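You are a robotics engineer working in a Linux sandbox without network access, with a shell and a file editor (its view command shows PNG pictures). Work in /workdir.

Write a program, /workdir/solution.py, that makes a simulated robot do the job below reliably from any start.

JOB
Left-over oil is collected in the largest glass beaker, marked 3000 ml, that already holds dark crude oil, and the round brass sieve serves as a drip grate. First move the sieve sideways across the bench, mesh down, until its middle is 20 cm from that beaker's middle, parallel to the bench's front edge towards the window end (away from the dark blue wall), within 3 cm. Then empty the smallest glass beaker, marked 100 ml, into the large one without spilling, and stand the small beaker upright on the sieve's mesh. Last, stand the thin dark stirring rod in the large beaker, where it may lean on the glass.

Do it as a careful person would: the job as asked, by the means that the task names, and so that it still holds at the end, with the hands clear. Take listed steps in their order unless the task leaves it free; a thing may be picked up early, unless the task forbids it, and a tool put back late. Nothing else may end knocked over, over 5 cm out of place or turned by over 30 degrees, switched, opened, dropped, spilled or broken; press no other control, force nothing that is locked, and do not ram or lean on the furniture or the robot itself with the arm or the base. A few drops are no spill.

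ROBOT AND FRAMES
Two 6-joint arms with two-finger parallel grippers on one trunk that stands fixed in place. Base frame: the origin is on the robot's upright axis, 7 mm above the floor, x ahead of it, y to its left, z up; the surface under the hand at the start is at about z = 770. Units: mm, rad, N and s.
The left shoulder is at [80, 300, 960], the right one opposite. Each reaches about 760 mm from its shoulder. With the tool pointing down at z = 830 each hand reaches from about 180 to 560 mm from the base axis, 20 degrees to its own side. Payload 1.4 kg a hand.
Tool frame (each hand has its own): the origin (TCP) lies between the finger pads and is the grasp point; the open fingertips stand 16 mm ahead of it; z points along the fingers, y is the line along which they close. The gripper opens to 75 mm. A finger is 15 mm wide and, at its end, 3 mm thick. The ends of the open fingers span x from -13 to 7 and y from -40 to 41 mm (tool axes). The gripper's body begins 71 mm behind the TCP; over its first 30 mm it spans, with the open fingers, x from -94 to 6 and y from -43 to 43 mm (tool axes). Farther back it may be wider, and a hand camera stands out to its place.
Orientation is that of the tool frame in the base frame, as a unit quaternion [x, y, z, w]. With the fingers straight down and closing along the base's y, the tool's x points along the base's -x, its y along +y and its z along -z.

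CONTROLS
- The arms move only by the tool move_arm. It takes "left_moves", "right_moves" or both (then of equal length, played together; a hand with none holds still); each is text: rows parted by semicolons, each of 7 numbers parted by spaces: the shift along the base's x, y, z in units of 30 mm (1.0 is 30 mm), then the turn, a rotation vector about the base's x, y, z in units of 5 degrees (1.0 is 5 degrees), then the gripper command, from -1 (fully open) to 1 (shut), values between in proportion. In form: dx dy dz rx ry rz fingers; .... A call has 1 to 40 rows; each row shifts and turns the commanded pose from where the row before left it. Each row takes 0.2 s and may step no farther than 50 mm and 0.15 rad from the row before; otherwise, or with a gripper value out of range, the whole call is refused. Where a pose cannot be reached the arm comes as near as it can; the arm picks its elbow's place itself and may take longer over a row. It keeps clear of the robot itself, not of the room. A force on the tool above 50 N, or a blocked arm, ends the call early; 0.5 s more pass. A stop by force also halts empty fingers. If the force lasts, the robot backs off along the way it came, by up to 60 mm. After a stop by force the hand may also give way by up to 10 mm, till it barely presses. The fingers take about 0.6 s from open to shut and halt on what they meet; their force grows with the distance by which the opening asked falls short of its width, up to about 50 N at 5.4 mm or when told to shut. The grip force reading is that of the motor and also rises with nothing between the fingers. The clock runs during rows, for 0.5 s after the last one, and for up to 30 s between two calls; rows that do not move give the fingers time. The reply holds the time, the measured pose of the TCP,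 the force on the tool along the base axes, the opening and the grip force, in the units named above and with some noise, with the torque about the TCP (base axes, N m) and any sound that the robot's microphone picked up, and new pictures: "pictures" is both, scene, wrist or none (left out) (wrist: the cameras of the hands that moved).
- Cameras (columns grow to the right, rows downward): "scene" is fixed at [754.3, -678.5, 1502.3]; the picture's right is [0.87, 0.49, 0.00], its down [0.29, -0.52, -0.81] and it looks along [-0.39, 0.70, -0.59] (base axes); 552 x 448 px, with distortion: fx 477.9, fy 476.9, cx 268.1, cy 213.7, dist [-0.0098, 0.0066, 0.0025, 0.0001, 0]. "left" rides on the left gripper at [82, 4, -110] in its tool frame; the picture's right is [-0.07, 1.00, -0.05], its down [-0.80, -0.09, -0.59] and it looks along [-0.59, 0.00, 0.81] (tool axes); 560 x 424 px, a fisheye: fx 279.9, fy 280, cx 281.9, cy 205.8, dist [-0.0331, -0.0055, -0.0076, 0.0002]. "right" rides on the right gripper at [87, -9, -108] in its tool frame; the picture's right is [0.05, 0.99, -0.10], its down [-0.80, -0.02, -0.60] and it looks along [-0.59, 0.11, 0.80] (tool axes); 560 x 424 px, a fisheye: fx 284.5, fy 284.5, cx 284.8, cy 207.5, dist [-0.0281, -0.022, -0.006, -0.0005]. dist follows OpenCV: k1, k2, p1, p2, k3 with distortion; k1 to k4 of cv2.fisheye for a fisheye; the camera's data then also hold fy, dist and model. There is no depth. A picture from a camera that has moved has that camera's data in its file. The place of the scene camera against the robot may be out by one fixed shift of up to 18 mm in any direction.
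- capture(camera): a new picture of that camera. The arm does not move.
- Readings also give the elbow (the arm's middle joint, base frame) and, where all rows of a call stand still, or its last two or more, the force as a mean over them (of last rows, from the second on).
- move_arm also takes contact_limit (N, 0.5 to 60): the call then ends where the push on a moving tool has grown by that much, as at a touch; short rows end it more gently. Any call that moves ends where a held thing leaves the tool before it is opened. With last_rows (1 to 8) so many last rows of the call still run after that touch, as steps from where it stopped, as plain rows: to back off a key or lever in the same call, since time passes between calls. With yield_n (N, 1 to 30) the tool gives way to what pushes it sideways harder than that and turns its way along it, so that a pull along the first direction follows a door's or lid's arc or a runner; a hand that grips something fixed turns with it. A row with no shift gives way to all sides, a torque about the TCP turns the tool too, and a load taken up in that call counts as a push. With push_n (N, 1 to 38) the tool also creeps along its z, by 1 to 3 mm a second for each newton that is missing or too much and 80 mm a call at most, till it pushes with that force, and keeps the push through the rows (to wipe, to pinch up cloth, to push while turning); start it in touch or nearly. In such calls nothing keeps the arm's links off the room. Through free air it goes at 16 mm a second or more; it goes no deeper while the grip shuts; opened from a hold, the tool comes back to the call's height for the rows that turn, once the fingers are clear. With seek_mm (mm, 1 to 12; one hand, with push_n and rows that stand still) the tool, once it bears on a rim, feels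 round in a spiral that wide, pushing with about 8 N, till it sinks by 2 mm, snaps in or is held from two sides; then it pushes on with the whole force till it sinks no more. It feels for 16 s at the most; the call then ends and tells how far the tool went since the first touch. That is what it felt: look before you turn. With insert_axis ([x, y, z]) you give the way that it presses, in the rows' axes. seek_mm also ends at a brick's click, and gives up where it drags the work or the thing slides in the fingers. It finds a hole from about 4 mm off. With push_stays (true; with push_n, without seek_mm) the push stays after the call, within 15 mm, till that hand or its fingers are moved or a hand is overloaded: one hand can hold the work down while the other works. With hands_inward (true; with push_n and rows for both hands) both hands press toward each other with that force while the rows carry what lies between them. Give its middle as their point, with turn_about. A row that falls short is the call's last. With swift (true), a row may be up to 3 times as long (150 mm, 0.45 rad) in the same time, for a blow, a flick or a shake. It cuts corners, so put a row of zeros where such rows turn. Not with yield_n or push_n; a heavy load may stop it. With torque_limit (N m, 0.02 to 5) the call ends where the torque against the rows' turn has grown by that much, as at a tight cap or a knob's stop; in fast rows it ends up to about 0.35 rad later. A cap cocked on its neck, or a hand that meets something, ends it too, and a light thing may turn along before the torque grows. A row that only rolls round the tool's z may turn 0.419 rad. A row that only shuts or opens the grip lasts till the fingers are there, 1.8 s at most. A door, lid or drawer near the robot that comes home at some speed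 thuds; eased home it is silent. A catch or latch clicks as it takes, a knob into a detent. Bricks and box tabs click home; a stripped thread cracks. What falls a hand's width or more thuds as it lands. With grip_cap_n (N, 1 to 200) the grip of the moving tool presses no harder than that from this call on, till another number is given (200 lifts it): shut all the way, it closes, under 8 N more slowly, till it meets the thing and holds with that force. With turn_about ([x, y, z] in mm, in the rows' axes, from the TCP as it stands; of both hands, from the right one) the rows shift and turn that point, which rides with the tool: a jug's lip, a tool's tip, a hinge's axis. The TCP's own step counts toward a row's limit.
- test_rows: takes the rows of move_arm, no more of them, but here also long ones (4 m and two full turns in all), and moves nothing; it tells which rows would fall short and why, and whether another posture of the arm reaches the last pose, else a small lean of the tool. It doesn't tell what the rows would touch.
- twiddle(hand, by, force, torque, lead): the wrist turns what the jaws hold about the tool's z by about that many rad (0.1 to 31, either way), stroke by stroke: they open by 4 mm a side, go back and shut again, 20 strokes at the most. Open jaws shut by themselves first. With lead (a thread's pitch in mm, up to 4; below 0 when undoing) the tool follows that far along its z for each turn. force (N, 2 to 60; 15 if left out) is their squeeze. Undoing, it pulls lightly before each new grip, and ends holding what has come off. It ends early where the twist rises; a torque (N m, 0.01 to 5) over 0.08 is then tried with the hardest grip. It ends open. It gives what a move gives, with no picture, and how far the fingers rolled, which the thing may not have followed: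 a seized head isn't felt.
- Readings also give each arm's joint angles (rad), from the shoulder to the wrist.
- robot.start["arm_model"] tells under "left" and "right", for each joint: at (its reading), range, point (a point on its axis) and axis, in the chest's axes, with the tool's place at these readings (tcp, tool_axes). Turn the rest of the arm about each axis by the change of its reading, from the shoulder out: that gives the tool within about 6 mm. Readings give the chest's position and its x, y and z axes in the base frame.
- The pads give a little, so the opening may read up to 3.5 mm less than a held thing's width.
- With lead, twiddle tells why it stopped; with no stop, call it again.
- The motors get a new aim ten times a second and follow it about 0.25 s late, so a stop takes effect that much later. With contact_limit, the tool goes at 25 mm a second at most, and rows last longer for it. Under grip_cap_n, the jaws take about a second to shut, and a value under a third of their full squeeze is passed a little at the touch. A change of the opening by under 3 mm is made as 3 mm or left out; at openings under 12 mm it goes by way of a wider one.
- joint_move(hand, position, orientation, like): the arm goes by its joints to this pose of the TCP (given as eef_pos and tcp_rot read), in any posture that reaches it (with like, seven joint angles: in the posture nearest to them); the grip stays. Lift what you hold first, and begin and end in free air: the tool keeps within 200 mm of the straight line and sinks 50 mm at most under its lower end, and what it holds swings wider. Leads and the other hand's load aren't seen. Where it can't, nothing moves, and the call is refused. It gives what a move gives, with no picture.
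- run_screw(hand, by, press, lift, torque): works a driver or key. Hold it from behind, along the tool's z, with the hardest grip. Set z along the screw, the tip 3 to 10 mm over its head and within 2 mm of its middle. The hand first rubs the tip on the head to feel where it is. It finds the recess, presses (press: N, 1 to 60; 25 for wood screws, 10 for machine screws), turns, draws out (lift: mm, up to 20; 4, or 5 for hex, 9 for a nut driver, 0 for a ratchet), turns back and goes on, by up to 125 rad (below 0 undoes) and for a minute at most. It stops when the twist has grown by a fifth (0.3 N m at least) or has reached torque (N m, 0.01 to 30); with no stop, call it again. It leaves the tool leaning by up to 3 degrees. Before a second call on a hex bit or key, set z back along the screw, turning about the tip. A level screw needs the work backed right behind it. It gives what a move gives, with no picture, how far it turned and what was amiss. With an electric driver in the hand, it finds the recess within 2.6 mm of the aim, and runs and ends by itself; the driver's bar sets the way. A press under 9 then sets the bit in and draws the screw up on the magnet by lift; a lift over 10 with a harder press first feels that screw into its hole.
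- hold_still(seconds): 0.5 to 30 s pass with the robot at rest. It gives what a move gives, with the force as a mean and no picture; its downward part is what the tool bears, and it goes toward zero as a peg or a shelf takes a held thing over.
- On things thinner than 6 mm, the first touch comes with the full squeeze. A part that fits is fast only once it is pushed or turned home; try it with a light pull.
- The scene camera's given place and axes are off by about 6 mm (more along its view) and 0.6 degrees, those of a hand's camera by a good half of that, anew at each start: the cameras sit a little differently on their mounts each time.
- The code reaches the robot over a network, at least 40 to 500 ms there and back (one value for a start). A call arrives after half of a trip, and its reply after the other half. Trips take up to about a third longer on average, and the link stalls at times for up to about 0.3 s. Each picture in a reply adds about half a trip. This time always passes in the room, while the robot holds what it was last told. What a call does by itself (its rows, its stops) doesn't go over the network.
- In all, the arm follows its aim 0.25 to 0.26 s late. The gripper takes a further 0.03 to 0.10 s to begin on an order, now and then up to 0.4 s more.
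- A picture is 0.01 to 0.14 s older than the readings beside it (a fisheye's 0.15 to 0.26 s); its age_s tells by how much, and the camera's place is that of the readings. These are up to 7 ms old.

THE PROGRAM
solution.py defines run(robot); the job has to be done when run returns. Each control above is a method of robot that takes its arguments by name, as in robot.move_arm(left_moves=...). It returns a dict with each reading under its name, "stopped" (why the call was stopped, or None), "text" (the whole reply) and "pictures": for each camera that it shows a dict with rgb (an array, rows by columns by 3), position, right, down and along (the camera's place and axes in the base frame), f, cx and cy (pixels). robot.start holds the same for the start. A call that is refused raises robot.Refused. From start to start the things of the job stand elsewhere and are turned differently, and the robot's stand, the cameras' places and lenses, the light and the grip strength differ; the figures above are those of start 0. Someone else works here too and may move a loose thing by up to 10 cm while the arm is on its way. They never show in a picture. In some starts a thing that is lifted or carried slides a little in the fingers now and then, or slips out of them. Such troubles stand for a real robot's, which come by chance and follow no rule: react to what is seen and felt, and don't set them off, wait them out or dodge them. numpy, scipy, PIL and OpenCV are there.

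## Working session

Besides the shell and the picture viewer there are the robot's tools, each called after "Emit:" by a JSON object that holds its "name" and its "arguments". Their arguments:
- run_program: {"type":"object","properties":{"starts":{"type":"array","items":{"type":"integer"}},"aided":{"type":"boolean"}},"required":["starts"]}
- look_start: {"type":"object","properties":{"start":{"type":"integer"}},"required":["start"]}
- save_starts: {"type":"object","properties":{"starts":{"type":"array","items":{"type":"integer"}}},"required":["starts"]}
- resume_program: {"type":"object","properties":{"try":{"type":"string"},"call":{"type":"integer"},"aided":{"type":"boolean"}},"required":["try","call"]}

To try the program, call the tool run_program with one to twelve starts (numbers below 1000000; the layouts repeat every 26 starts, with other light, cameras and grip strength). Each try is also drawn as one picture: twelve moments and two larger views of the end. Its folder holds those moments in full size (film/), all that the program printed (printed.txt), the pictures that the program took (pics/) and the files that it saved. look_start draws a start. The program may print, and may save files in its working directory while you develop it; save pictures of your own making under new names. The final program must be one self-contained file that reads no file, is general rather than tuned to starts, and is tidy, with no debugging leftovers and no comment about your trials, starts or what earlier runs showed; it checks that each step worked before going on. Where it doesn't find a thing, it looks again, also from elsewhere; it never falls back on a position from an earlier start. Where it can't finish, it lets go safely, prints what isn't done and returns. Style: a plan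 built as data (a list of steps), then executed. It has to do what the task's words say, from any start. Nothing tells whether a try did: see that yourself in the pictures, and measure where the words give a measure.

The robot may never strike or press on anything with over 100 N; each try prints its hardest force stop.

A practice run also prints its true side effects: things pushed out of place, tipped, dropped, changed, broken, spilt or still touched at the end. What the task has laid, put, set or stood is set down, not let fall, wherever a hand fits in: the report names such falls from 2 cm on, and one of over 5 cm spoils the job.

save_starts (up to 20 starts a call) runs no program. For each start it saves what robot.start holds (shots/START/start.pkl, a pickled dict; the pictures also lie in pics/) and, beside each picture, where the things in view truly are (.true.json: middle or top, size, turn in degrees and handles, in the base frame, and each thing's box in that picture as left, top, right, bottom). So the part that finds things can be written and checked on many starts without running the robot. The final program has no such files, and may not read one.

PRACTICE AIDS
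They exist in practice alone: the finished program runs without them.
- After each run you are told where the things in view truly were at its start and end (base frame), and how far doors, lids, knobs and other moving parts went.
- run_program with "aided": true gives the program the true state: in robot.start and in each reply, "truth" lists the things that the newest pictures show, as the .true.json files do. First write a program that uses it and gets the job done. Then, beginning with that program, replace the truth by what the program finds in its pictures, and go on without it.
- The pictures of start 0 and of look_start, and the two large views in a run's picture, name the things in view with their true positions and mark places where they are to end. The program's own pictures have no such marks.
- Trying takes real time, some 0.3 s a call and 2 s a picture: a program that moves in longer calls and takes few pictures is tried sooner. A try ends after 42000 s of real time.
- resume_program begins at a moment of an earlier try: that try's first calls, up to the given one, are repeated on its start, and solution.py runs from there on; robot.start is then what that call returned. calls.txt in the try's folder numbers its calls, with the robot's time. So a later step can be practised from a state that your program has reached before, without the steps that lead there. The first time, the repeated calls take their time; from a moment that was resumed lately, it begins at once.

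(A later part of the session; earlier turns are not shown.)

Emit:
{"name": "run_program", "arguments": {"starts": [0,1,7,9,13,24], "aided": true}}

```text
start 0: the program ran to its end; ended at 306 s after 153 calls; force stops 0; side effects: none; picture: runs/010_start0/film.png
truly, at the start (base frame, mm): test sieve middle [387.0, -76.0, 791.0], turned -96.0 degrees; long bench filter stretch top [481.0, 119.0, 770.0], turned -96.0 degrees; glass beaker middle [451.0, -320.0, 804.0], turned -180.0 degrees; glass beaker middle [537.0, -184.0, 869.0], turned -36.0 degrees; tarry glass rod middle [344.0, -257.0, 773.0], turned -96.0 degrees; chemical jar middle [386.0, -443.0, 830.0], turned 113.0 degrees; sample bottle middle [618.0, 463.0, 820.0], turned -167.0 degrees; glass beaker middle [814.0, 383.0, 877.0], turned -76.0 degrees; separating funnel stopcock middle [783.0, 386.0, 1046.0], turned to 0.0 degrees (shut 0.0, open 90.0); glass beaker middle [802.0, 170.0, 855.0], turned -126.0 degrees; hose stand first clamp screw middle [235.0, 694.0, 821.0], turned to 0.0 degrees (shut 0.0, open 360.0)
truly, at the end (base frame, mm): test sieve middle [557.0, 15.0, 791.0], turned -77.0 degrees; long bench filter stretch top [481.0, 119.0, 770.0], turned -96.0 degrees; glass beaker middle [557.0, 14.0, 808.0], turned -146.0 degrees; glass beaker middle [537.0, -184.0, 869.0], turned -36.0 degrees; tarry glass rod middle [539.0, -177.0, 845.0], turned -130.0 degrees; chemical jar middle [386.0, -443.0, 830.0], turned 113.0 degrees
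truly, parts that move: separating funnel stopcock turns from 0 (shut) to 90 (open) degrees: 0 at the start, 0 to 0 on the way, 0 at the end; hose stand first clamp screw turns from 0 (shut) to 360 (open) degrees: 0 at the start, 0 to 0 on the way, 0 at the end; corner filter stand ring screw turns from 0 (shut) to 360 (open) degrees: 0 at the start, 0 to 0 on the way, 0 at the end
The job is done.

start 1: the program ran to its end; ended at 263 s after 123 calls; force stops 0; side effects: none; picture: runs/010_start1/film.png
truly, at the start (base frame, mm): test sieve middle [435.0, -6.0, 851.0], turned -78.0 degrees; glass beaker middle [555.0, -244.0, 865.0], turned -119.0 degrees; glass beaker middle [606.0, -72.0, 933.0], turned -24.0 degrees; tarry glass rod middle [422.0, -191.0, 832.0], turned -84.0 degrees; sample bottle middle [575.0, -418.0, 882.0], turned -75.0 degrees; sample bottle middle [501.0, 583.0, 882.0], turned -34.0 degrees; glass beaker middle [797.0, 355.0, 919.0], turned -114.0 degrees; middle filter stand middle [815.0, 357.0, 1168.0], turned -84.0 degrees
truly, at the end (base frame, mm): test sieve middle [584.0, 127.0, 851.0], turned -54.0 degrees; long bench filter stretch top [478.0, 228.0, 828.0], turned -84.0 degrees; glass beaker middle [583.0, 126.0, 869.0], turned -86.0 degrees; glass beaker middle [606.0, -72.0, 933.0], turned -24.0 degrees; tarry glass rod middle [607.0, -59.0, 909.0], turned 58.0 degrees; sample bottle middle [575.0, -418.0, 882.0], turned -75.0 degrees; sample bottle middle [501.0, 583.0, 882.0], turned -34.0 degrees
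truly, parts that move: separating funnel stopcock turns from 0 (shut) to 90 (open) degrees: 0 at the start, 0 to 0 on the way, 0 at the end
The job is done.

start 7: the program ran to its end; ended at 305 s after 147 calls; force stops 0; side effects: none; picture: runs/010_start7/film.png
truly, at the start (base frame, mm): test sieve middle [533.0, 88.0, 808.0], turned -83.0 degrees; long bench filter stretch top [581.0, 301.0, 786.0], turned -83.0 degrees; glass beaker middle [677.0, -141.0, 822.0], turned 112.0 degrees; glass beaker middle [705.0, 15.0, 887.0], turned -23.0 degrees; tarry glass rod middle [531.0, -100.0, 790.0], turned -83.0 degrees; foam tray middle [711.0, -356.0, 613.0], turned -77.0 degrees; big oil bottle middle [756.0, -481.0, 975.0], turned -81.0 degrees
truly, at the end (base frame, mm): test sieve middle [672.0, 212.0, 808.0], turned -65.0 degrees; long bench filter stretch top [581.0, 301.0, 786.0], turned -83.0 degrees; glass beaker middle [674.0, 218.0, 826.0], turned 154.0 degrees; glass beaker middle [705.0, 15.0, 887.0], turned -23.0 degrees; tarry glass rod middle [705.0, 15.0, 860.0], turned 7.0 degrees
The job is done.

start 9: the program ran to its end; ended at 321 s after 118 calls; force stops 0; side effects: none; picture: runs/010_start9/film.png
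truly, at the start (base frame, mm): test sieve middle [444.0, 19.0, 824.0], turned -92.0 degrees; long bench filter stretch top [524.0, 213.0, 801.0], turned -93.0 degrees; glass beaker middle [544.0, -253.0, 837.0], turned 35.0 degrees; glass beaker middle [601.0, -95.0, 904.0], turned -33.0 degrees; tarry glass rod middle [407.0, -182.0, 805.0], turned -93.0 degrees; specimen jar middle [688.0, -285.0, 866.0], turned -149.0 degrees; big oil bottle middle [580.0, -625.0, 994.0], turned -94.0 degrees
truly, at the end (base frame, mm): test sieve middle [609.0, 104.0, 824.0], turned -76.0 degrees; long bench filter stretch top [524.0, 213.0, 801.0], turned -93.0 degrees; glass beaker middle [615.0, 102.0, 841.0], turned 66.0 degrees; glass beaker middle [601.0, -95.0, 904.0], turned -32.0 degrees; tarry glass rod middle [635.0, -85.0, 899.0], turned 59.0 degrees
The job is done.

start 13: the program ran to its end; ended at 259 s after 117 calls; force stops 0; side effects: none; picture: runs/010_start13/film.png
truly, at the start (base frame, mm): test sieve middle [462.0, 25.0, 829.0], turned -96.0 degrees; long bench filter stretch top [525.0, 234.0, 806.0], turned -90.0 degrees; glass beaker middle [572.0, -226.0, 842.0], turned 102.0 degrees; glass beaker middle [614.0, -71.0, 909.0], turned -30.0 degrees; tarry glass rod middle [423.0, -166.0, 810.0], turned -90.0 degrees; reagent bottle middle [566.0, -397.0, 899.0], turned 168.0 degrees; chemical jar middle [772.0, -209.0, 869.0], turned -2.0 degrees; big oil bottle middle [603.0, -600.0, 999.0], turned -85.0 degrees
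truly, at the end (base frame, mm): test sieve middle [623.0, 128.0, 829.0], turned -74.0 degrees; long bench filter stretch top [525.0, 234.0, 806.0], turned -90.0 degrees; glass beaker middle [611.0, 110.0, 846.0], turned 131.0 degrees; glass beaker middle [614.0, -71.0, 909.0], turned -30.0 degrees; tarry glass rod middle [607.0, -68.0, 884.0], turned 61.0 degrees; reagent bottle middle [566.0, -397.0, 899.0], turned 168.0 degrees
The job is done.

start 24: the program ran to its end; ended at 354 s after 153 calls; force stops 0; side effects: tar rod is still touched; picture: runs/010_start24/film.png
truly, at the start (base frame, mm): test sieve middle [571.0, -31.0, 808.0], turned -95.0 degrees; long bench filter stretch top [660.0, 166.0, 786.0], turned -95.0 degrees; glass beaker middle [667.0, -289.0, 821.0], turned -174.0 degrees; glass beaker middle [724.0, -136.0, 886.0], turned -35.0 degrees; tarry glass rod middle [532.0, -213.0, 789.0], turned -95.0 degrees; specimen jar middle [583.0, 512.0, 849.0], turned -136.0 degrees; foam tray middle [650.0, -492.0, 595.0], turned -89.0 degrees
truly, at the end (base frame, mm): test sieve middle [726.0, 62.0, 808.0], turned -86.0 degrees; long bench filter stretch top [660.0, 166.0, 786.0], turned -95.0 degrees; glass beaker middle [728.0, 55.0, 825.0], turned -131.0 degrees; glass beaker middle [724.0, -136.0, 886.0], turned -35.0 degrees; tarry glass rod middle [528.0, -216.0, 815.0], turned -95.0 degrees; foam tray middle [650.0, -492.0, 595.0], turned -89.0 degrees; glassware carton middle [746.0, -130.0, 503.0], turned -93.0 degrees; specimen jar middle [583.0, 512.0, 849.0], turned -136.0 degrees
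truly, parts that move: separating funnel stopcock turns from 0 (shut) to 90 (open) degrees: 0 at the start, 0 to 0 on the way, 0 at the end
Trouble while trying to stand the rod in the large beaker: the rod cannot be brought to where it belongs.
Trouble while trying to stand the rod in the large beaker: the rod cannot be brought to where it belongs.
Trouble while trying to stand the rod in the large beaker: the rod cannot be brought to where it belongs.
Trouble while trying to stand the rod in the large beaker: the rod cannot be brought to where it belongs.
Not done: stand the rod in the large beaker.
```

```bash
cd /workdir && ls dev dev/parts runs && wc -l dev/parts/* && cat dev/build.sh && grep -h "END" runs/010_*/trace.txt
```

```text
dev:
__pycache__
armgeo.py
base.py
build.sh
calib_cache.py
fiterr.py
hooks.py
lib.py
looks.py
mont.py
parts
reg.py
summ.py
t1.py
t2.py
t3.py
tab.py
test_find.py
test_plan.py
truecam.py
wrap.py

dev/parts:
10_geometry.py
20_arm.py
30_views.py
40_finding.py
50_room.py
60_planning.py
70_body.py
80_job.py

runs:
004_start3
005_start0
005_start1
005_start10
005_start7
006_start7
007_start12
007_start17
007_start18
007_start2
007_start24
007_start25
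007_start26
007_start27
007_start33
007_start36
007_start4
007_start5
008_start13
008_start20
009_start13
010_start0
010_start1
010_start13
010_start24
010_start7
010_start9
  126 dev/parts/10_geometry.py
  166 dev/parts/20_arm.py
  287 dev/parts/30_views.py
  257 dev/parts/40_finding.py
  132 dev/parts/50_room.py
  225 dev/parts/60_planning.py
   99 dev/parts/70_body.py
  224 dev/parts/80_job.py
 1516 total
#!/bin/sh
# build.sh [final]
cd /workdir; cat dev/parts/*.py > solution.py
[ "$1" = final ] || cat dev/wrap.py >> solution.py
python3 -m py_compile solution.py && wc -l solution.py
153/306 END real 847 cpu 64 {'move_arm': 671, 'capture': 50, 'hold_still': 51}
123/263 END real 737 cpu 51 {'move_arm': 595, 'capture': 42, 'hold_still': 50}
117/259 END real 709 cpu 49 {'move_arm': 570, 'capture': 41, 'hold_still': 49}
153/353 END real 989 cpu 76 {'move_arm': 669, 'capture': 98, 'hold_still': 135}
147/305 END real 872 cpu 59 {'move_arm': 675, 'capture': 54, 'hold_still': 85}
118/319 END real 827 cpu 54 {'move_arm': 629, 'capture': 76, 'hold_still': 55}
```

```bash
cd /workdir && cat dev/parts/10_geometry.py dev/parts/20_arm.py dev/parts/30_views.py
```

```text
"""Collect left-over oil: move the sieve, empty the small beaker, stand it on the mesh, stow the rod.

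The hands first look at the bench from several postures. Its speckled top ties all pictures
together, which gives the bench's height and the errors of the arms and cameras. The things are
then found by their rims and edges, and looked at again just before each grasp. The job itself is
the list PLAN at the end of this file. Units: mm, rad, N; all places are in the base frame.
"""
import copy
import functools
import itertools
import math
from collections import namedtuple

import cv2
import numpy as np
from scipy.optimize import minimize
from scipy.sparse.csgraph import dijkstra
from scipy.spatial.distance import cdist
from scipy.spatial.transform import Rotation

DEG = math.pi / 180
UP = np.array([0.0, 0.0, 1.0])
HANDS = ("left", "right")


class Trouble(Exception):
    """A step cannot go on as planned."""


# ---------------------------------------------------------------------------- geometry

def turn(vector):
    return cv2.Rodrigues(np.asarray(vector, float))[0]


def turn_of(matrix):
    return Rotation.from_matrix(matrix).as_rotvec()


def about_x(angle):
    c, s = math.cos(angle), math.sin(angle)
    return np.array([[1, 0, 0], [0, c, -s], [0, s, c]])


def about_y(angle):
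    c, s = math.cos(angle), math.sin(angle)
    return np.array([[c, 0, s], [0, 1, 0], [-s, 0, c]])


def about_z(angle):
    c, s = math.cos(angle), math.sin(angle)
    return np.array([[c, -s, 0], [s, c, 0], [0, 0, 1]])


def level(angle):
    """The level unit vector (or vectors) with this bearing."""
    return np.stack([np.cos(angle), np.sin(angle), np.zeros_like(angle)], -1)


def bearing(vector):
    return math.atan2(vector[1], vector[0])


def norm(vectors):
    return np.linalg.norm(vectors, axis=-1)


def unit(vectors):
    return vectors / norm(vectors)[..., None]


def at_height(point, z):
    return np.array([point[0], point[1], z])


def apart(a, b):
    """The level distance between two points."""
    return math.hypot(a[0] - b[0], a[1] - b[1])


def ring(count):
    return level(np.arange(count) * 2 * math.pi / count)


def polyline(corners, spacing):
    """Points along the lines through the corners, at most so far apart."""
    corners = np.asarray(corners, float)
    legs = [np.linspace(a, b, int(norm(b - a) / spacing) + 1, endpoint=False)
            for a, b in zip(corners, corners[1:])]
    return np.vstack(legs + [corners[-1:]])


def attitude(heading, pitch):
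    """Tool axes with the fingers pointing so far below level and closing level, camera below."""
    return about_z(heading) @ about_y(math.pi / 2 + pitch)


class Pose(namedtuple("Pose", "p R")):
    """A place p and axes R (as columns)."""

    def __matmul__(self, other):
        return Pose(self.p + self.R @ other.p, self.R @ other.R)

    def inverse(self):
        return Pose(-self.R.T @ self.p, self.R.T)

    def carry(self, points):
        return self.p + np.asarray(points) @ self.R.T

    def shifted(self, shift):
        return Pose(self.p + shift, self.R)

    def toward(self, other, share):
        spin = turn(share * turn_of(other.R @ self.R.T))
        return Pose(self.p + share * (other.p - self.p), spin @ self.R)


def through(*corners):
    """Close poses along the straight ways from each of these poses to the next."""
    poses = [corners[0]]
    for a, b in zip(corners, corners[1:]):
        count = int(max(norm(b.p - a.p), 120 * norm(turn_of(b.R @ a.R.T))) / 8) + 1
        poses += [a.toward(b, (k + 1) / count) for k in range(count)]
    return poses


# ---------------------------------------------------------------------------- the arm

SHOULDER_OUT, UPPER_ARM, FOREARM, WRIST_LINK = 20.0, 264.0, 252.25, 74.0
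ELBOW_STRAIGHT = 0.2402
WRIST_TO_TCP = np.array([44.0, 0.0, 166.3])
JOINT_LOW = np.array([-100, -80, 26, -85, -85, -115]) * DEG
JOINT_HIGH = np.array([100, 112, 168, 85, 85, 115]) * DEG
FRICTION_LAG = np.array([0.22, 0.5, 0.42, 0.6, 0.28, 0.3]) * DEG
LINK_WEIGHTS = np.array([12.0, 9.0, 5.0, 9.0])
FULL_OPEN = 75.0
GRIP_WIDTHS = {"sieve": (0.8, 14), "small": (38, 64), "rod": (1.5, 12)}

# One finger in tool axes, with y counted from the face of its pad.
FINGER_OUTER_EDGE = [(6, 23.3, -70), (6, 23.3, -48), (6, 8.3, -11), (6, 3.3, 16)]
FINGER_BACK_EDGE = [(-2, 0, 16), (-18.4, 0.7, 0), (-51.5, 2.5, -40), (-76, 4, -70)]
FINGER = np.vstack([polyline(FINGER_OUTER_EDGE, 4), polyline(FINGER_BACK_EDGE, 5),
                    polyline([(6, 4, -70), (6, 0, 16)], 4),
                    polyline([(-2, 3.3, 16), (-27, 8.3, -11), (-76, 23.3, -70)], 6)])
PALM = np.vstack([polyline([(6, -43, z), (6, 43, z), (-94, 43, z), (-94, -43, z), (6, -43, z)], 9)
                  for z in (-64, -90)])
BARREL = polyline([(-44, 0, -100), (-44, 0, -185)], 22)

# What is estimated for each arm, as slices of its error vector, with the expected spread of each.
JOINT_OFFSET, SAG, SHIFT, MOUNT_SHIFT, MOUNT_TURN = (
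    slice(0, 6), slice(6, 10), slice(10, 13), slice(13, 16), slice(16, 19))
ARM_SPREAD = np.r_[np.array([0.5, 0.6, 0.6, 2.5, 2.5, 3.5]) * DEG,
                   np.array([0.04, 0.06, 0.25, 0.25]) * DEG, [2.0] * 3, [0.7] * 3, [0.3 * DEG] * 3]
USUAL_SAG = np.array([0.03, 0.03, 0.35, 0.35]) * DEG

Links = namedtuple("Links", "shoulder elbow wrist knuckle plane wrist_axes tool")


class Arm:
    """One arm's kinematics: as its motors read it, and as it truly stands."""

    def __init__(self, name, start):
        self.name = name
        axes = np.array(start["arm_model"][name]["point"]) + start["chest position"]
        self.hub = at_height(axes[0], axes[1][2])
        self.expected = np.zeros(len(ARM_SPREAD))
        self.expected[SAG] = USUAL_SAG
        self.errors = self.expected.copy()
        self.read(start)
        self.home = self.goal = self.q
        self.aim, self.aimed_opening = self.reading, self.opening
        self.lead, self.droop = np.zeros(6), np.zeros(6)
        self.camera = self.reading.inverse().carry(start["pictures"][name]["position"])
        self.load = None
        self._zero = (None, None)

    def read(self, reply):
        a, side = reply[self.name + "_joint angles"], 1 if self.name == "right" else -1
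        self.q = np.array([side * a[0], a[1], a[3], a[4], side * (a[5] - math.pi / 2), side * a[6]])
        self.reading = Pose(np.array(reply[self.name + "_eef_pos"], float),
                            Rotation.from_quat(reply[self.name + "_tcp_rot"]).as_matrix())
        self.opening = reply[self.name + "_grip_width"]
        self.force = np.array(reply[self.name + "_contact_force"], float)

    def posture(self, degrees):
        """Joint readings that are given for the right arm, mirrored for the left."""
        return np.array(degrees) * DEG * (1 if self.name == "right" else [-1, 1, 1, 1, -1, -1])

    def links(self, q):
        plane = about_z(q[0])
        out = plane[:, 0]
        fore = q[1] + q[2] - ELBOW_STRAIGHT
        shoulder = self.hub + SHOULDER_OUT * out
        elbow = shoulder + UPPER_ARM * (math.sin(q[1]) * out + math.cos(q[1]) * UP)
        wrist = elbow + FOREARM * (math.sin(fore) * out + math.cos(fore) * UP)
        wrist_axes = plane @ about_y(q[1] + q[2] + q[3])
        knuckle = wrist + WRIST_LINK * wrist_axes[:, 2]
        axes = wrist_axes @ about_x(q[4]) @ about_z(q[5])
        return Links(shoulder, elbow, wrist, knuckle, plane, wrist_axes,
                     Pose(knuckle + axes @ WRIST_TO_TCP, axes))

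    def _bend(self, q, errors):
        """How far each joint truly stands from its reading: a fixed offset and sag under weight."""
        k = self.links(q)
        joints = np.array([k.shoulder, k.elbow, k.wrist, k.knuckle, k.knuckle + 100 * k.tool.R[:, 2]])
        middles = (joints[:-1] + joints[1:]) / 2
        bend = errors[JOINT_OFFSET].copy()
        for j, axis in enumerate([k.plane[:, 1]] * 3 + [k.wrist_axes[:, 0]]):
            lever = LINK_WEIGHTS[j:] @ (middles[j:] - joints[j]) / 1000
            bend[j + 1] += errors[SAG][j] * (lever[0] * axis[1] - lever[1] * axis[0])
        return bend

    def _shift(self, errors):
        """The readings of the tool's place are zeroed in the starting posture."""
        if self._zero[0] != errors.tobytes():
            bent = self.links(self.home + self._bend(self.home, errors)).tool.p
            self._zero = (errors.tobytes(), errors[SHIFT] + self.links(self.home).tool.p - bent)
        return self._zero[1]

    def true_links(self, q, errors=None):
        errors = self.errors if errors is None else errors
        k, shift = self.links(q + self._bend(q, errors)), self._shift(errors)
        return Links(k.shoulder + shift, k.elbow + shift, k.wrist + shift, k.knuckle + shift,
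                     k.plane, k.wrist_axes, k.tool.shifted(shift))

    @property
    def tool(self):
        """Where the tool truly is now."""
        return self.true_links(self.q).tool.shifted(self.reading.p - self.links(self.q).tool.p)

    def joints_for(self, pose):
        """The joint readings that truly put the tool at this pose, or None."""
        knuckle = pose.p - self._shift(self.errors) - pose.R @ WRIST_TO_TCP - self.hub
        swing = bearing(knuckle)
        axes = about_z(-swing) @ pose.R
        yaw = -math.asin(max(-1.0, min(1.0, axes[1, 2])))
        pitch = math.atan2(axes[0, 2], axes[2, 2]) % (2 * math.pi)
        out = math.hypot(knuckle[0], knuckle[1]) - SHOULDER_OUT - WRIST_LINK * math.sin(pitch)
        up = knuckle[2] - WRIST_LINK * math.cos(pitch)
        cosine = (out ** 2 + up ** 2 - UPPER_ARM ** 2 - FOREARM ** 2) / (2 * UPPER_ARM * FOREARM)
        if abs(cosine) > 1:
            return None
        fold = math.acos(cosine)
        lean = math.atan2(out, up) - math.atan2(FOREARM * math.sin(fold), UPPER_ARM + FOREARM * cosine)
        rolled = about_x(-yaw) @ about_y(-pitch) @ axes
        elbow = fold + ELBOW_STRAIGHT
        q = np.array([swing, lean, elbow, pitch - lean - elbow, yaw, bearing(rolled[:, 0])])
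        if (q < JOINT_LOW - 0.2).any() or (q > JOINT_HIGH + 0.2).any():
            return None
        q -= self._bend(q, self.errors)
        return q if (q >= JOINT_LOW).all() and (q <= JOINT_HIGH).all() else None

    def row_to(self, q):
        """The row of move_arm toward this posture; it leads by what friction and the load hold back."""
        step = q - self.goal
        self.lead += np.clip(np.sign(step) * FRICTION_LAG - self.lead, -2 * abs(step), 2 * abs(step))
        aim = self.links(q + self.lead + self.droop).tool
        row = [*(aim.p - self.aim.p) / 30, *turn_of(aim.R @ self.aim.R.T) / (5 * DEG),
               1 - 2 * min(self.aimed_opening / FULL_OPEN, 1)]
        self.goal, self.aim = q, aim
        return " ".join("%.5f" % value for value in row)

    def relax(self):
        """Make the posture that the arm has reached its goal, so that it presses on nothing."""
        self.goal, self.lead, self.droop = self.q, np.zeros(6), np.zeros(6)

    def grips(self, load):
        narrowest, widest = GRIP_WIDTHS[load.name]
        return narrowest < self.opening < widest

    def parts(self, q, opening, load=None):
        """The arm's shape by name: convex parts, each as points and the radius around them."""
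        k = self.true_links(q)
        finger = FINGER + [0, opening / 2, 0]
        housing = self.camera + [6, 0, -9]
        motor = k.knuckle - 70 * k.wrist_axes[:, 0]
        parts = {
            "finger": (k.tool.carry(finger), 0),
            "thumb": (k.tool.carry(finger * [1, -1, 1]), 0),
            "palm": (k.tool.carry(PALM), 1),
            "barrel": (k.tool.carry(BARREL), 31),
            "camera": (k.tool.carry(housing + [[0, -5, 0], [0, 5, 0]]), 16),
            "stalk": (k.tool.carry(np.linspace([-20, 0, housing[2]], housing, 12)), 6),
            "motor": (np.array([k.wrist, (k.wrist + motor) / 2, motor]), 42),
            "forearm": (np.linspace(k.elbow, k.wrist, 8), 42),
            "upper arm": (np.linspace(k.shoulder, k.elbow, 7)[1:], 42),
        }
        if load:
            parts["load"] = ((k.tool @ load.hold.inverse()).carry(load.shape), 0)
        return parts


# ---------------------------------------------------------------------------- pictures

def blur(image, sigma):
    return cv2.GaussianBlur(image, (0, 0), sigma)


def sample(image, pixels):
    """The image's values at any array of pixel places; zero outside of it."""
    flat = pixels.reshape(-1, pixels.shape[-2], 2).astype(np.float32)
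    values = cv2.remap(image, flat[..., 0], flat[..., 1], cv2.INTER_LINEAR)
    return values.reshape(pixels.shape[:-1] + image.shape[2:])


class View:
    """One picture with its lens, and the best estimate of where it was taken from."""

    def __init__(self, name, picture, arms):
        self.name = name
        self.rgb = np.asarray(picture["rgb"])[..., :3].astype(np.float32)
        self.light = np.log(self.rgb.mean(2) + 8)
        self.focal = np.array([picture["f"], picture.get("fy", picture["f"])])
        self.middle = np.array([picture["cx"], picture["cy"]])
        self.dist = np.asarray(picture.get("dist", np.zeros(5)), float)
        self.fisheye = picture.get("model") == "fisheye"
        axes = np.array([picture["right"], picture["down"], picture["along"]]).T
        self.given = Pose(np.array(picture["position"], float), Rotation.from_matrix(axes).as_matrix())
        self.pose = self.given
        self.arm = arms.get(name)
        self.postures = {arm: (arm.q, arm.opening) for arm in arms.values()}
        self.play = np.zeros(6)
        self.clear = None

    def project(self, points, pose=None):
        pose = pose or self.pose
        x, y, z = np.moveaxis((np.asarray(points, float) - pose.p) @ pose.R, -1, 0)
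        k = self.dist
        if self.fisheye:
            off = np.maximum(np.hypot(x, y), 1e-9)
            angle = np.arctan2(off, z)
            a2 = np.minimum(angle ** 2, 1.5)
            gain = angle * (1 + a2 * (k[0] + a2 * (k[1] + a2 * (k[2] + a2 * k[3])))) / off
            return np.stack([x * gain, y * gain], -1) * self.focal + self.middle
        x, y = x / np.maximum(z, 1), y / np.maximum(z, 1)
        r2 = np.minimum(x * x + y * y, 2)
        gain = 1 + r2 * (k[0] + r2 * (k[1] + r2 * k[4]))
        bent = [x * gain + 2 * k[2] * x * y + k[3] * (r2 + 2 * x * x),
                y * gain + 2 * k[3] * x * y + k[2] * (r2 + 2 * y * y)]
        return np.stack(bent, -1) * self.focal + self.middle

    def mask_robot(self):
        """Mark the pixels that show the room, not the robot or the lens's dark corners."""
        height, width = self.light.shape
        clear = np.ones((height, width), np.uint8)
        for arm, (q, opening) in self.postures.items():
            for name, (points, radius) in arm.parts(q, opening).items():
                if arm is self.arm and name not in ("finger", "thumb", "palm", "barrel"):
                    continue
                points = points[(points - self.pose.p) @ self.pose.R[:, 2] > radius + 5]
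                if len(points):
                    pixels = self.project(points[:, None] + radius * ring(8) @ self.pose.R.T)
                    pixels = np.clip(pixels.reshape(-1, 2), -2000, 2000).astype(np.int32)
                    cv2.fillConvexPoly(clear, cv2.convexHull(pixels), 0)
        if self.fisheye:
            rows, columns = np.ogrid[:height, :width]
            outer = np.hypot(columns - self.middle[0], rows - self.middle[1]) > 0.48 * width
            clear[outer & (blur(self.rgb.max(2), 1.5) < 14)] = 0
        self.clear = cv2.erode(clear, np.ones((7, 7), np.uint8), borderValue=0).astype(np.float32)


class Grid:
    """A square raster on level planes, onto which pictures are laid out as seen from above."""

    def __init__(self, low, high, step):
        self.low, self.step = np.asarray(low, float)[:2], step
        self.xy = np.stack(np.meshgrid(np.arange(low[0], high[0], step),
                                       np.arange(low[1], high[1], step), indexing="ij"), -1)

    @classmethod
    def around(cls, middle, reach, step):
        return cls(middle[:2] - reach, middle[:2] + reach, step)

    def pixels(self, view, z):
        return view.project(np.dstack([self.xy, np.full(self.xy.shape[:2], z)]))


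WORK_AREA = Grid((150, -620), (980, 620), 2.0)


def speckle(view, z):
    """The picture's fine pattern laid out on the bench, with even contrast."""
    pixels = WORK_AREA.pixels(view, z)
    shrink = view.focal[0] * WORK_AREA.step / (2 * max(view.pose.p[2] - z, 60))
    flat = sample(blur(view.light, max(0.3, 0.35 * shrink)), pixels)
    fine = blur(flat, 1.0) - blur(flat, 3.5)
    seen = cv2.erode(sample(view.clear, pixels), np.ones((5, 5), np.uint8))
    return seen * fine / (np.sqrt(blur(fine * fine, 4)) + 0.004)


def match_speckle(first, second, reach, half=12):
    """Places (x, y, x, y) where patches of one laid-out picture are found again in the other."""
    reach, pitch = int(reach / WORK_AREA.step), 22 if reach > 40 else 16
    found = []
    for i, j in itertools.product(range(half, first.shape[0] - half, pitch),
                                  range(half, first.shape[1] - half, pitch)):
        patch = first[i - half:i + half + 1, j - half:j + half + 1]
        top, left = max(0, i - half - reach), max(0, j - half - reach)
        field = second[top:i + half + reach + 1, left:j + half + reach + 1]
        energy = float((patch * patch).sum())
        if energy < 0.3 * patch.size or not field.any():
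            continue
        fit = cv2.matchTemplate(field, patch, cv2.TM_CCORR) / energy
        _, best, _, (b, a) = cv2.minMaxLoc(fit)
        if not (0 < a < fit.shape[0] - 1 and 0 < b < fit.shape[1] - 1):
            continue
        twin = field[a:a + 2 * half + 1, b:b + 2 * half + 1]
        if best < max(0.35, 0.6 * math.sqrt((twin * twin).sum() / energy)):
            continue
        m = fit[a - 1:a + 2, b - 1:b + 2]
        cross = (m[2, 2] + m[0, 0] - m[2, 0] - m[0, 2]) / 4
        curve = np.array([[m[2, 1] + m[0, 1] - 2 * best, cross], [cross, m[1, 2] + m[1, 0] - 2 * best]])
        if np.linalg.eigvalsh(curve)[1] < -0.05:
            fine = np.linalg.solve(curve, [(m[0, 1] - m[2, 1]) / 2, (m[1, 0] - m[1, 2]) / 2])
            found.append([i, j, top + a + half + fine[0], left + b + half + fine[1]])
    found = np.reshape(found, (-1, 4)) * WORK_AREA.step + np.tile(WORK_AREA.low, 2)
    if len(found) < 10:
        return found[:0]
    warp, agree = cv2.findHomography(found[:, :2], found[:, 2:], cv2.RANSAC, 2.5)
    return found[agree[:, 0] > 0] if warp is not None and agree.sum() >= 10 else found[:0]


def mount_shift(views):
    """How far a hand's camera sits from its given place, from the outline of its open fingers."""
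    view = views[0]
    q, opening = view.postures[view.arm]
    mount = view.arm.links(q).tool.inverse() @ view.given
    light = blur(np.mean([v.light for v in views], 0), 0.6)
    outline = np.vstack([polyline(FINGER_OUTER_EDGE[1:], 3), polyline(FINGER_BACK_EDGE[:3], 3)[:-5]])
    outline = np.array([(outline + [0, opening / 2, 0]) * [1, side, 1] for side in (1, -1)])
    along = unit(np.gradient(view.project(outline, mount), axis=1))
    outward = along[..., ::-1] * np.array([[[-1, 1]], [[1, -1]]])

    def contrast(shifts, gap):
        pixels = view.project(outline - shifts[:, None, None], mount)
        step = sample(light, pixels + gap * outward) - sample(light, pixels - gap * outward)
        return np.tanh(step / 0.6).mean((1, 2))

    best = np.zeros(3)
    for spacing, count, gap in ((1.5, 9, 2.5), (0.5, 4, 1.2), (0.15, 4, 1.0)):
        steps = np.arange(-count, count + 1) * spacing
        shifts = best + np.array(list(itertools.product(steps, repeat=3)))
        best = shifts[np.argmax(contrast(shifts, gap))]
    return best


# ---------------------------------------------------------------------------- calibration

SCENE_SPREAD = np.r_[[10.0] * 3, [0.45 * DEG] * 3]
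PLAY_SPREAD = np.r_[[0.6] * 3, [0.15 * DEG] * 3]
BENCH_SPREAD = np.array([80.0])
HAND_OVER_BENCH = 90.0

Tie = namedtuple("Tie", "first second first_rays second_rays")


class Calibration:
    """Fits the arms' and cameras' errors and the bench's height to the speckle seen in all views."""

    def __init__(self, arms):
        self.arms = arms
        self.scene_errors = np.zeros(6)
        self.first_guess = np.array([min(arm.reading.p[2] for arm in arms.values()) - HAND_OVER_BENCH])
        self.height = self.first_guess.copy()
        self.ties = []
        self.references = {}

    @property
    def bench(self):
        return float(self.height[0])

    def camera_pose(self, view):
        if view.arm is None:
            return Pose(view.given.p + self.scene_errors[:3], turn(self.scene_errors[3:]) @ view.given.R)
        arm, q = view.arm, view.postures[view.arm][0]
        slack = Pose(arm.errors[MOUNT_SHIFT] + view.play[:3], turn(arm.errors[MOUNT_TURN] + view.play[3:]))
        return arm.true_links(q).tool @ slack @ arm.links(q).tool.inverse() @ view.given

    def place(self, view):
        view.pose = self.camera_pose(view)
        view.mask_robot()

    def survey(self, views):
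        """Calibrate from scratch; tells whether both hands' pictures are tied to each other."""
        for arm in self.arms.values():
            shift = mount_shift([view for view in views if view.arm is arm])
            arm.expected[MOUNT_SHIFT] = arm.errors[MOUNT_SHIFT] = shift
        pairs = [(a, b) for a, b in itertools.combinations(views, 2) if a.arm or b.arm]
        for reach, mixed in ((70, False), (70, True), (16, True), (8, True)):
            for view in views:
                self.place(view)
            flat = {view: speckle(view, self.bench) for view in views}
            ties = [self._tie(a, b, flat[a], flat[b], reach) for a, b in pairs if mixed or a.arm is b.arm]
            self.ties = [tie for tie in ties if tie]
            self._adjust(8)
        for view in views:
            self.place(view)
        self.references = {view: speckle(view, self.bench) for view in views}
        across = [tie for tie in self.ties if {tie.first.name, tie.second.name} == set(HANDS)]
        return sum(len(tie.first_rays) for tie in across) > 150

    def add(self, view):
        """Place a new picture, and refine the calibration by it where it shows enough of the bench."""
        self.place(view)
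        if view.arm is None or not self.references:
            return
        flat = speckle(view, self.bench)
        nearest = sorted(self.references, key=lambda other: norm(other.pose.p - view.pose.p))[:3]
        ties = [self._tie(view, other, flat, speckle(other, self.bench), 16) for other in nearest]
        if any(ties):
            self.ties += [tie for tie in ties if tie]
            self._adjust(2)
            self.place(view)

    def _tie(self, first, second, first_flat, second_flat, reach):
        found = match_speckle(first_flat, second_flat, reach)
        if not len(found):
            return None
        z = np.full((len(found), 1), self.bench)
        return Tie(first, second, unit(np.c_[found[:, :2], z] - first.pose.p) @ first.pose.R,
                   unit(np.c_[found[:, 2:], z] - second.pose.p) @ second.pose.R)

    def _landing(self, view, rays):
        """Where rays meet the bench, and how that moves with the camera's shift and turn."""
        rays = rays @ view.pose.R.T
        legs = rays * ((self.bench - view.pose.p[2]) / rays[:, 2:])
        by_shift = np.zeros((len(rays), 2, 3))
        by_shift[:, :, :2] = np.eye(2)
        by_shift[:, :, 2] = -rays[:, :2] / rays[:, 2:]
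        return view.pose.p[:2] + legs[:, :2], np.dstack([by_shift, np.cross(legs[:, None], by_shift)])

    def _sensitivity(self, view, start, count):
        """How the camera's shift (against the bench) and turn follow from all the unknowns."""
        rates = np.zeros((6, count))
        rates[2, start[id(self.height)]] = -1
        for values in (view.arm.errors, view.play) if view.arm else (self.scene_errors,):
            for k, value in enumerate(values):
                values[k] = value + 1e-5
                moved = self.camera_pose(view)
                values[k] = value
                spin = moved.R @ view.pose.R.T
                rates[:, start[id(values)] + k] = np.r_[moved.p - view.pose.p,
                                                        spin[2, 1], spin[0, 2], spin[1, 0]] / 1e-5
        return rates

    def _adjust(self, rounds):
        """Robust Gauss-Newton steps that make tied rays meet on the bench."""
        views = list(dict.fromkeys(view for tie in self.ties for view in tie[:2]))
        blocks = [(self.height, self.first_guess, BENCH_SPREAD), (self.scene_errors, 0, SCENE_SPREAD)]
        blocks += [(arm.errors, arm.expected, ARM_SPREAD) for arm in self.arms.values()]
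        blocks += [(view.play, 0, PLAY_SPREAD) for view in views if view.arm]
        ends = np.cumsum([len(block[0]) for block in blocks])
        start = {id(block[0]): end - len(block[0]) for block, end in zip(blocks, ends)}
        spread = np.concatenate([block[2] for block in blocks])
        for _ in range(rounds):
            for view in views:
                view.pose = self.camera_pose(view)
            rates = {view: self._sensitivity(view, start, len(spread)) * spread for view in views}
            normal = np.eye(len(spread))
            pull = np.concatenate([values - usual for values, usual, _ in blocks]) / spread
            landings = [self._landing(t.first, t.first_rays) + self._landing(t.second, t.second_rays)
                        for t in self.ties]
            typical = max(1.0, 2 * np.median([np.median(norm(a - b)) for a, _, b, _ in landings] or [0]))
            for tie, (here, by_first, there, by_second) in zip(self.ties, landings):
                miss = here - there
                weight = np.repeat(1 / (1 + (norm(miss) / typical) ** 2), 2)
                slope = np.dstack([by_first, -by_second]).reshape(-1, 12)
                heights = tie.first.pose.p[2] + tie.second.pose.p[2] - 2 * self.bench
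                slope[:, [2, 8]] -= miss.reshape(-1, 1) / heights  # shrinking the room must not pay
                both = np.vstack([rates[tie.first], rates[tie.second]])
                normal += both.T @ (slope.T * weight @ slope) @ both
                pull += both.T @ (slope.T @ (weight * miss.ravel()))
            step = np.linalg.solve(normal, pull) * spread
            for (values, _, _), change in zip(blocks, np.split(step, ends[:-1])):
                values -= change
        for view in views + list(self.references):
            view.pose = self.camera_pose(view)
```

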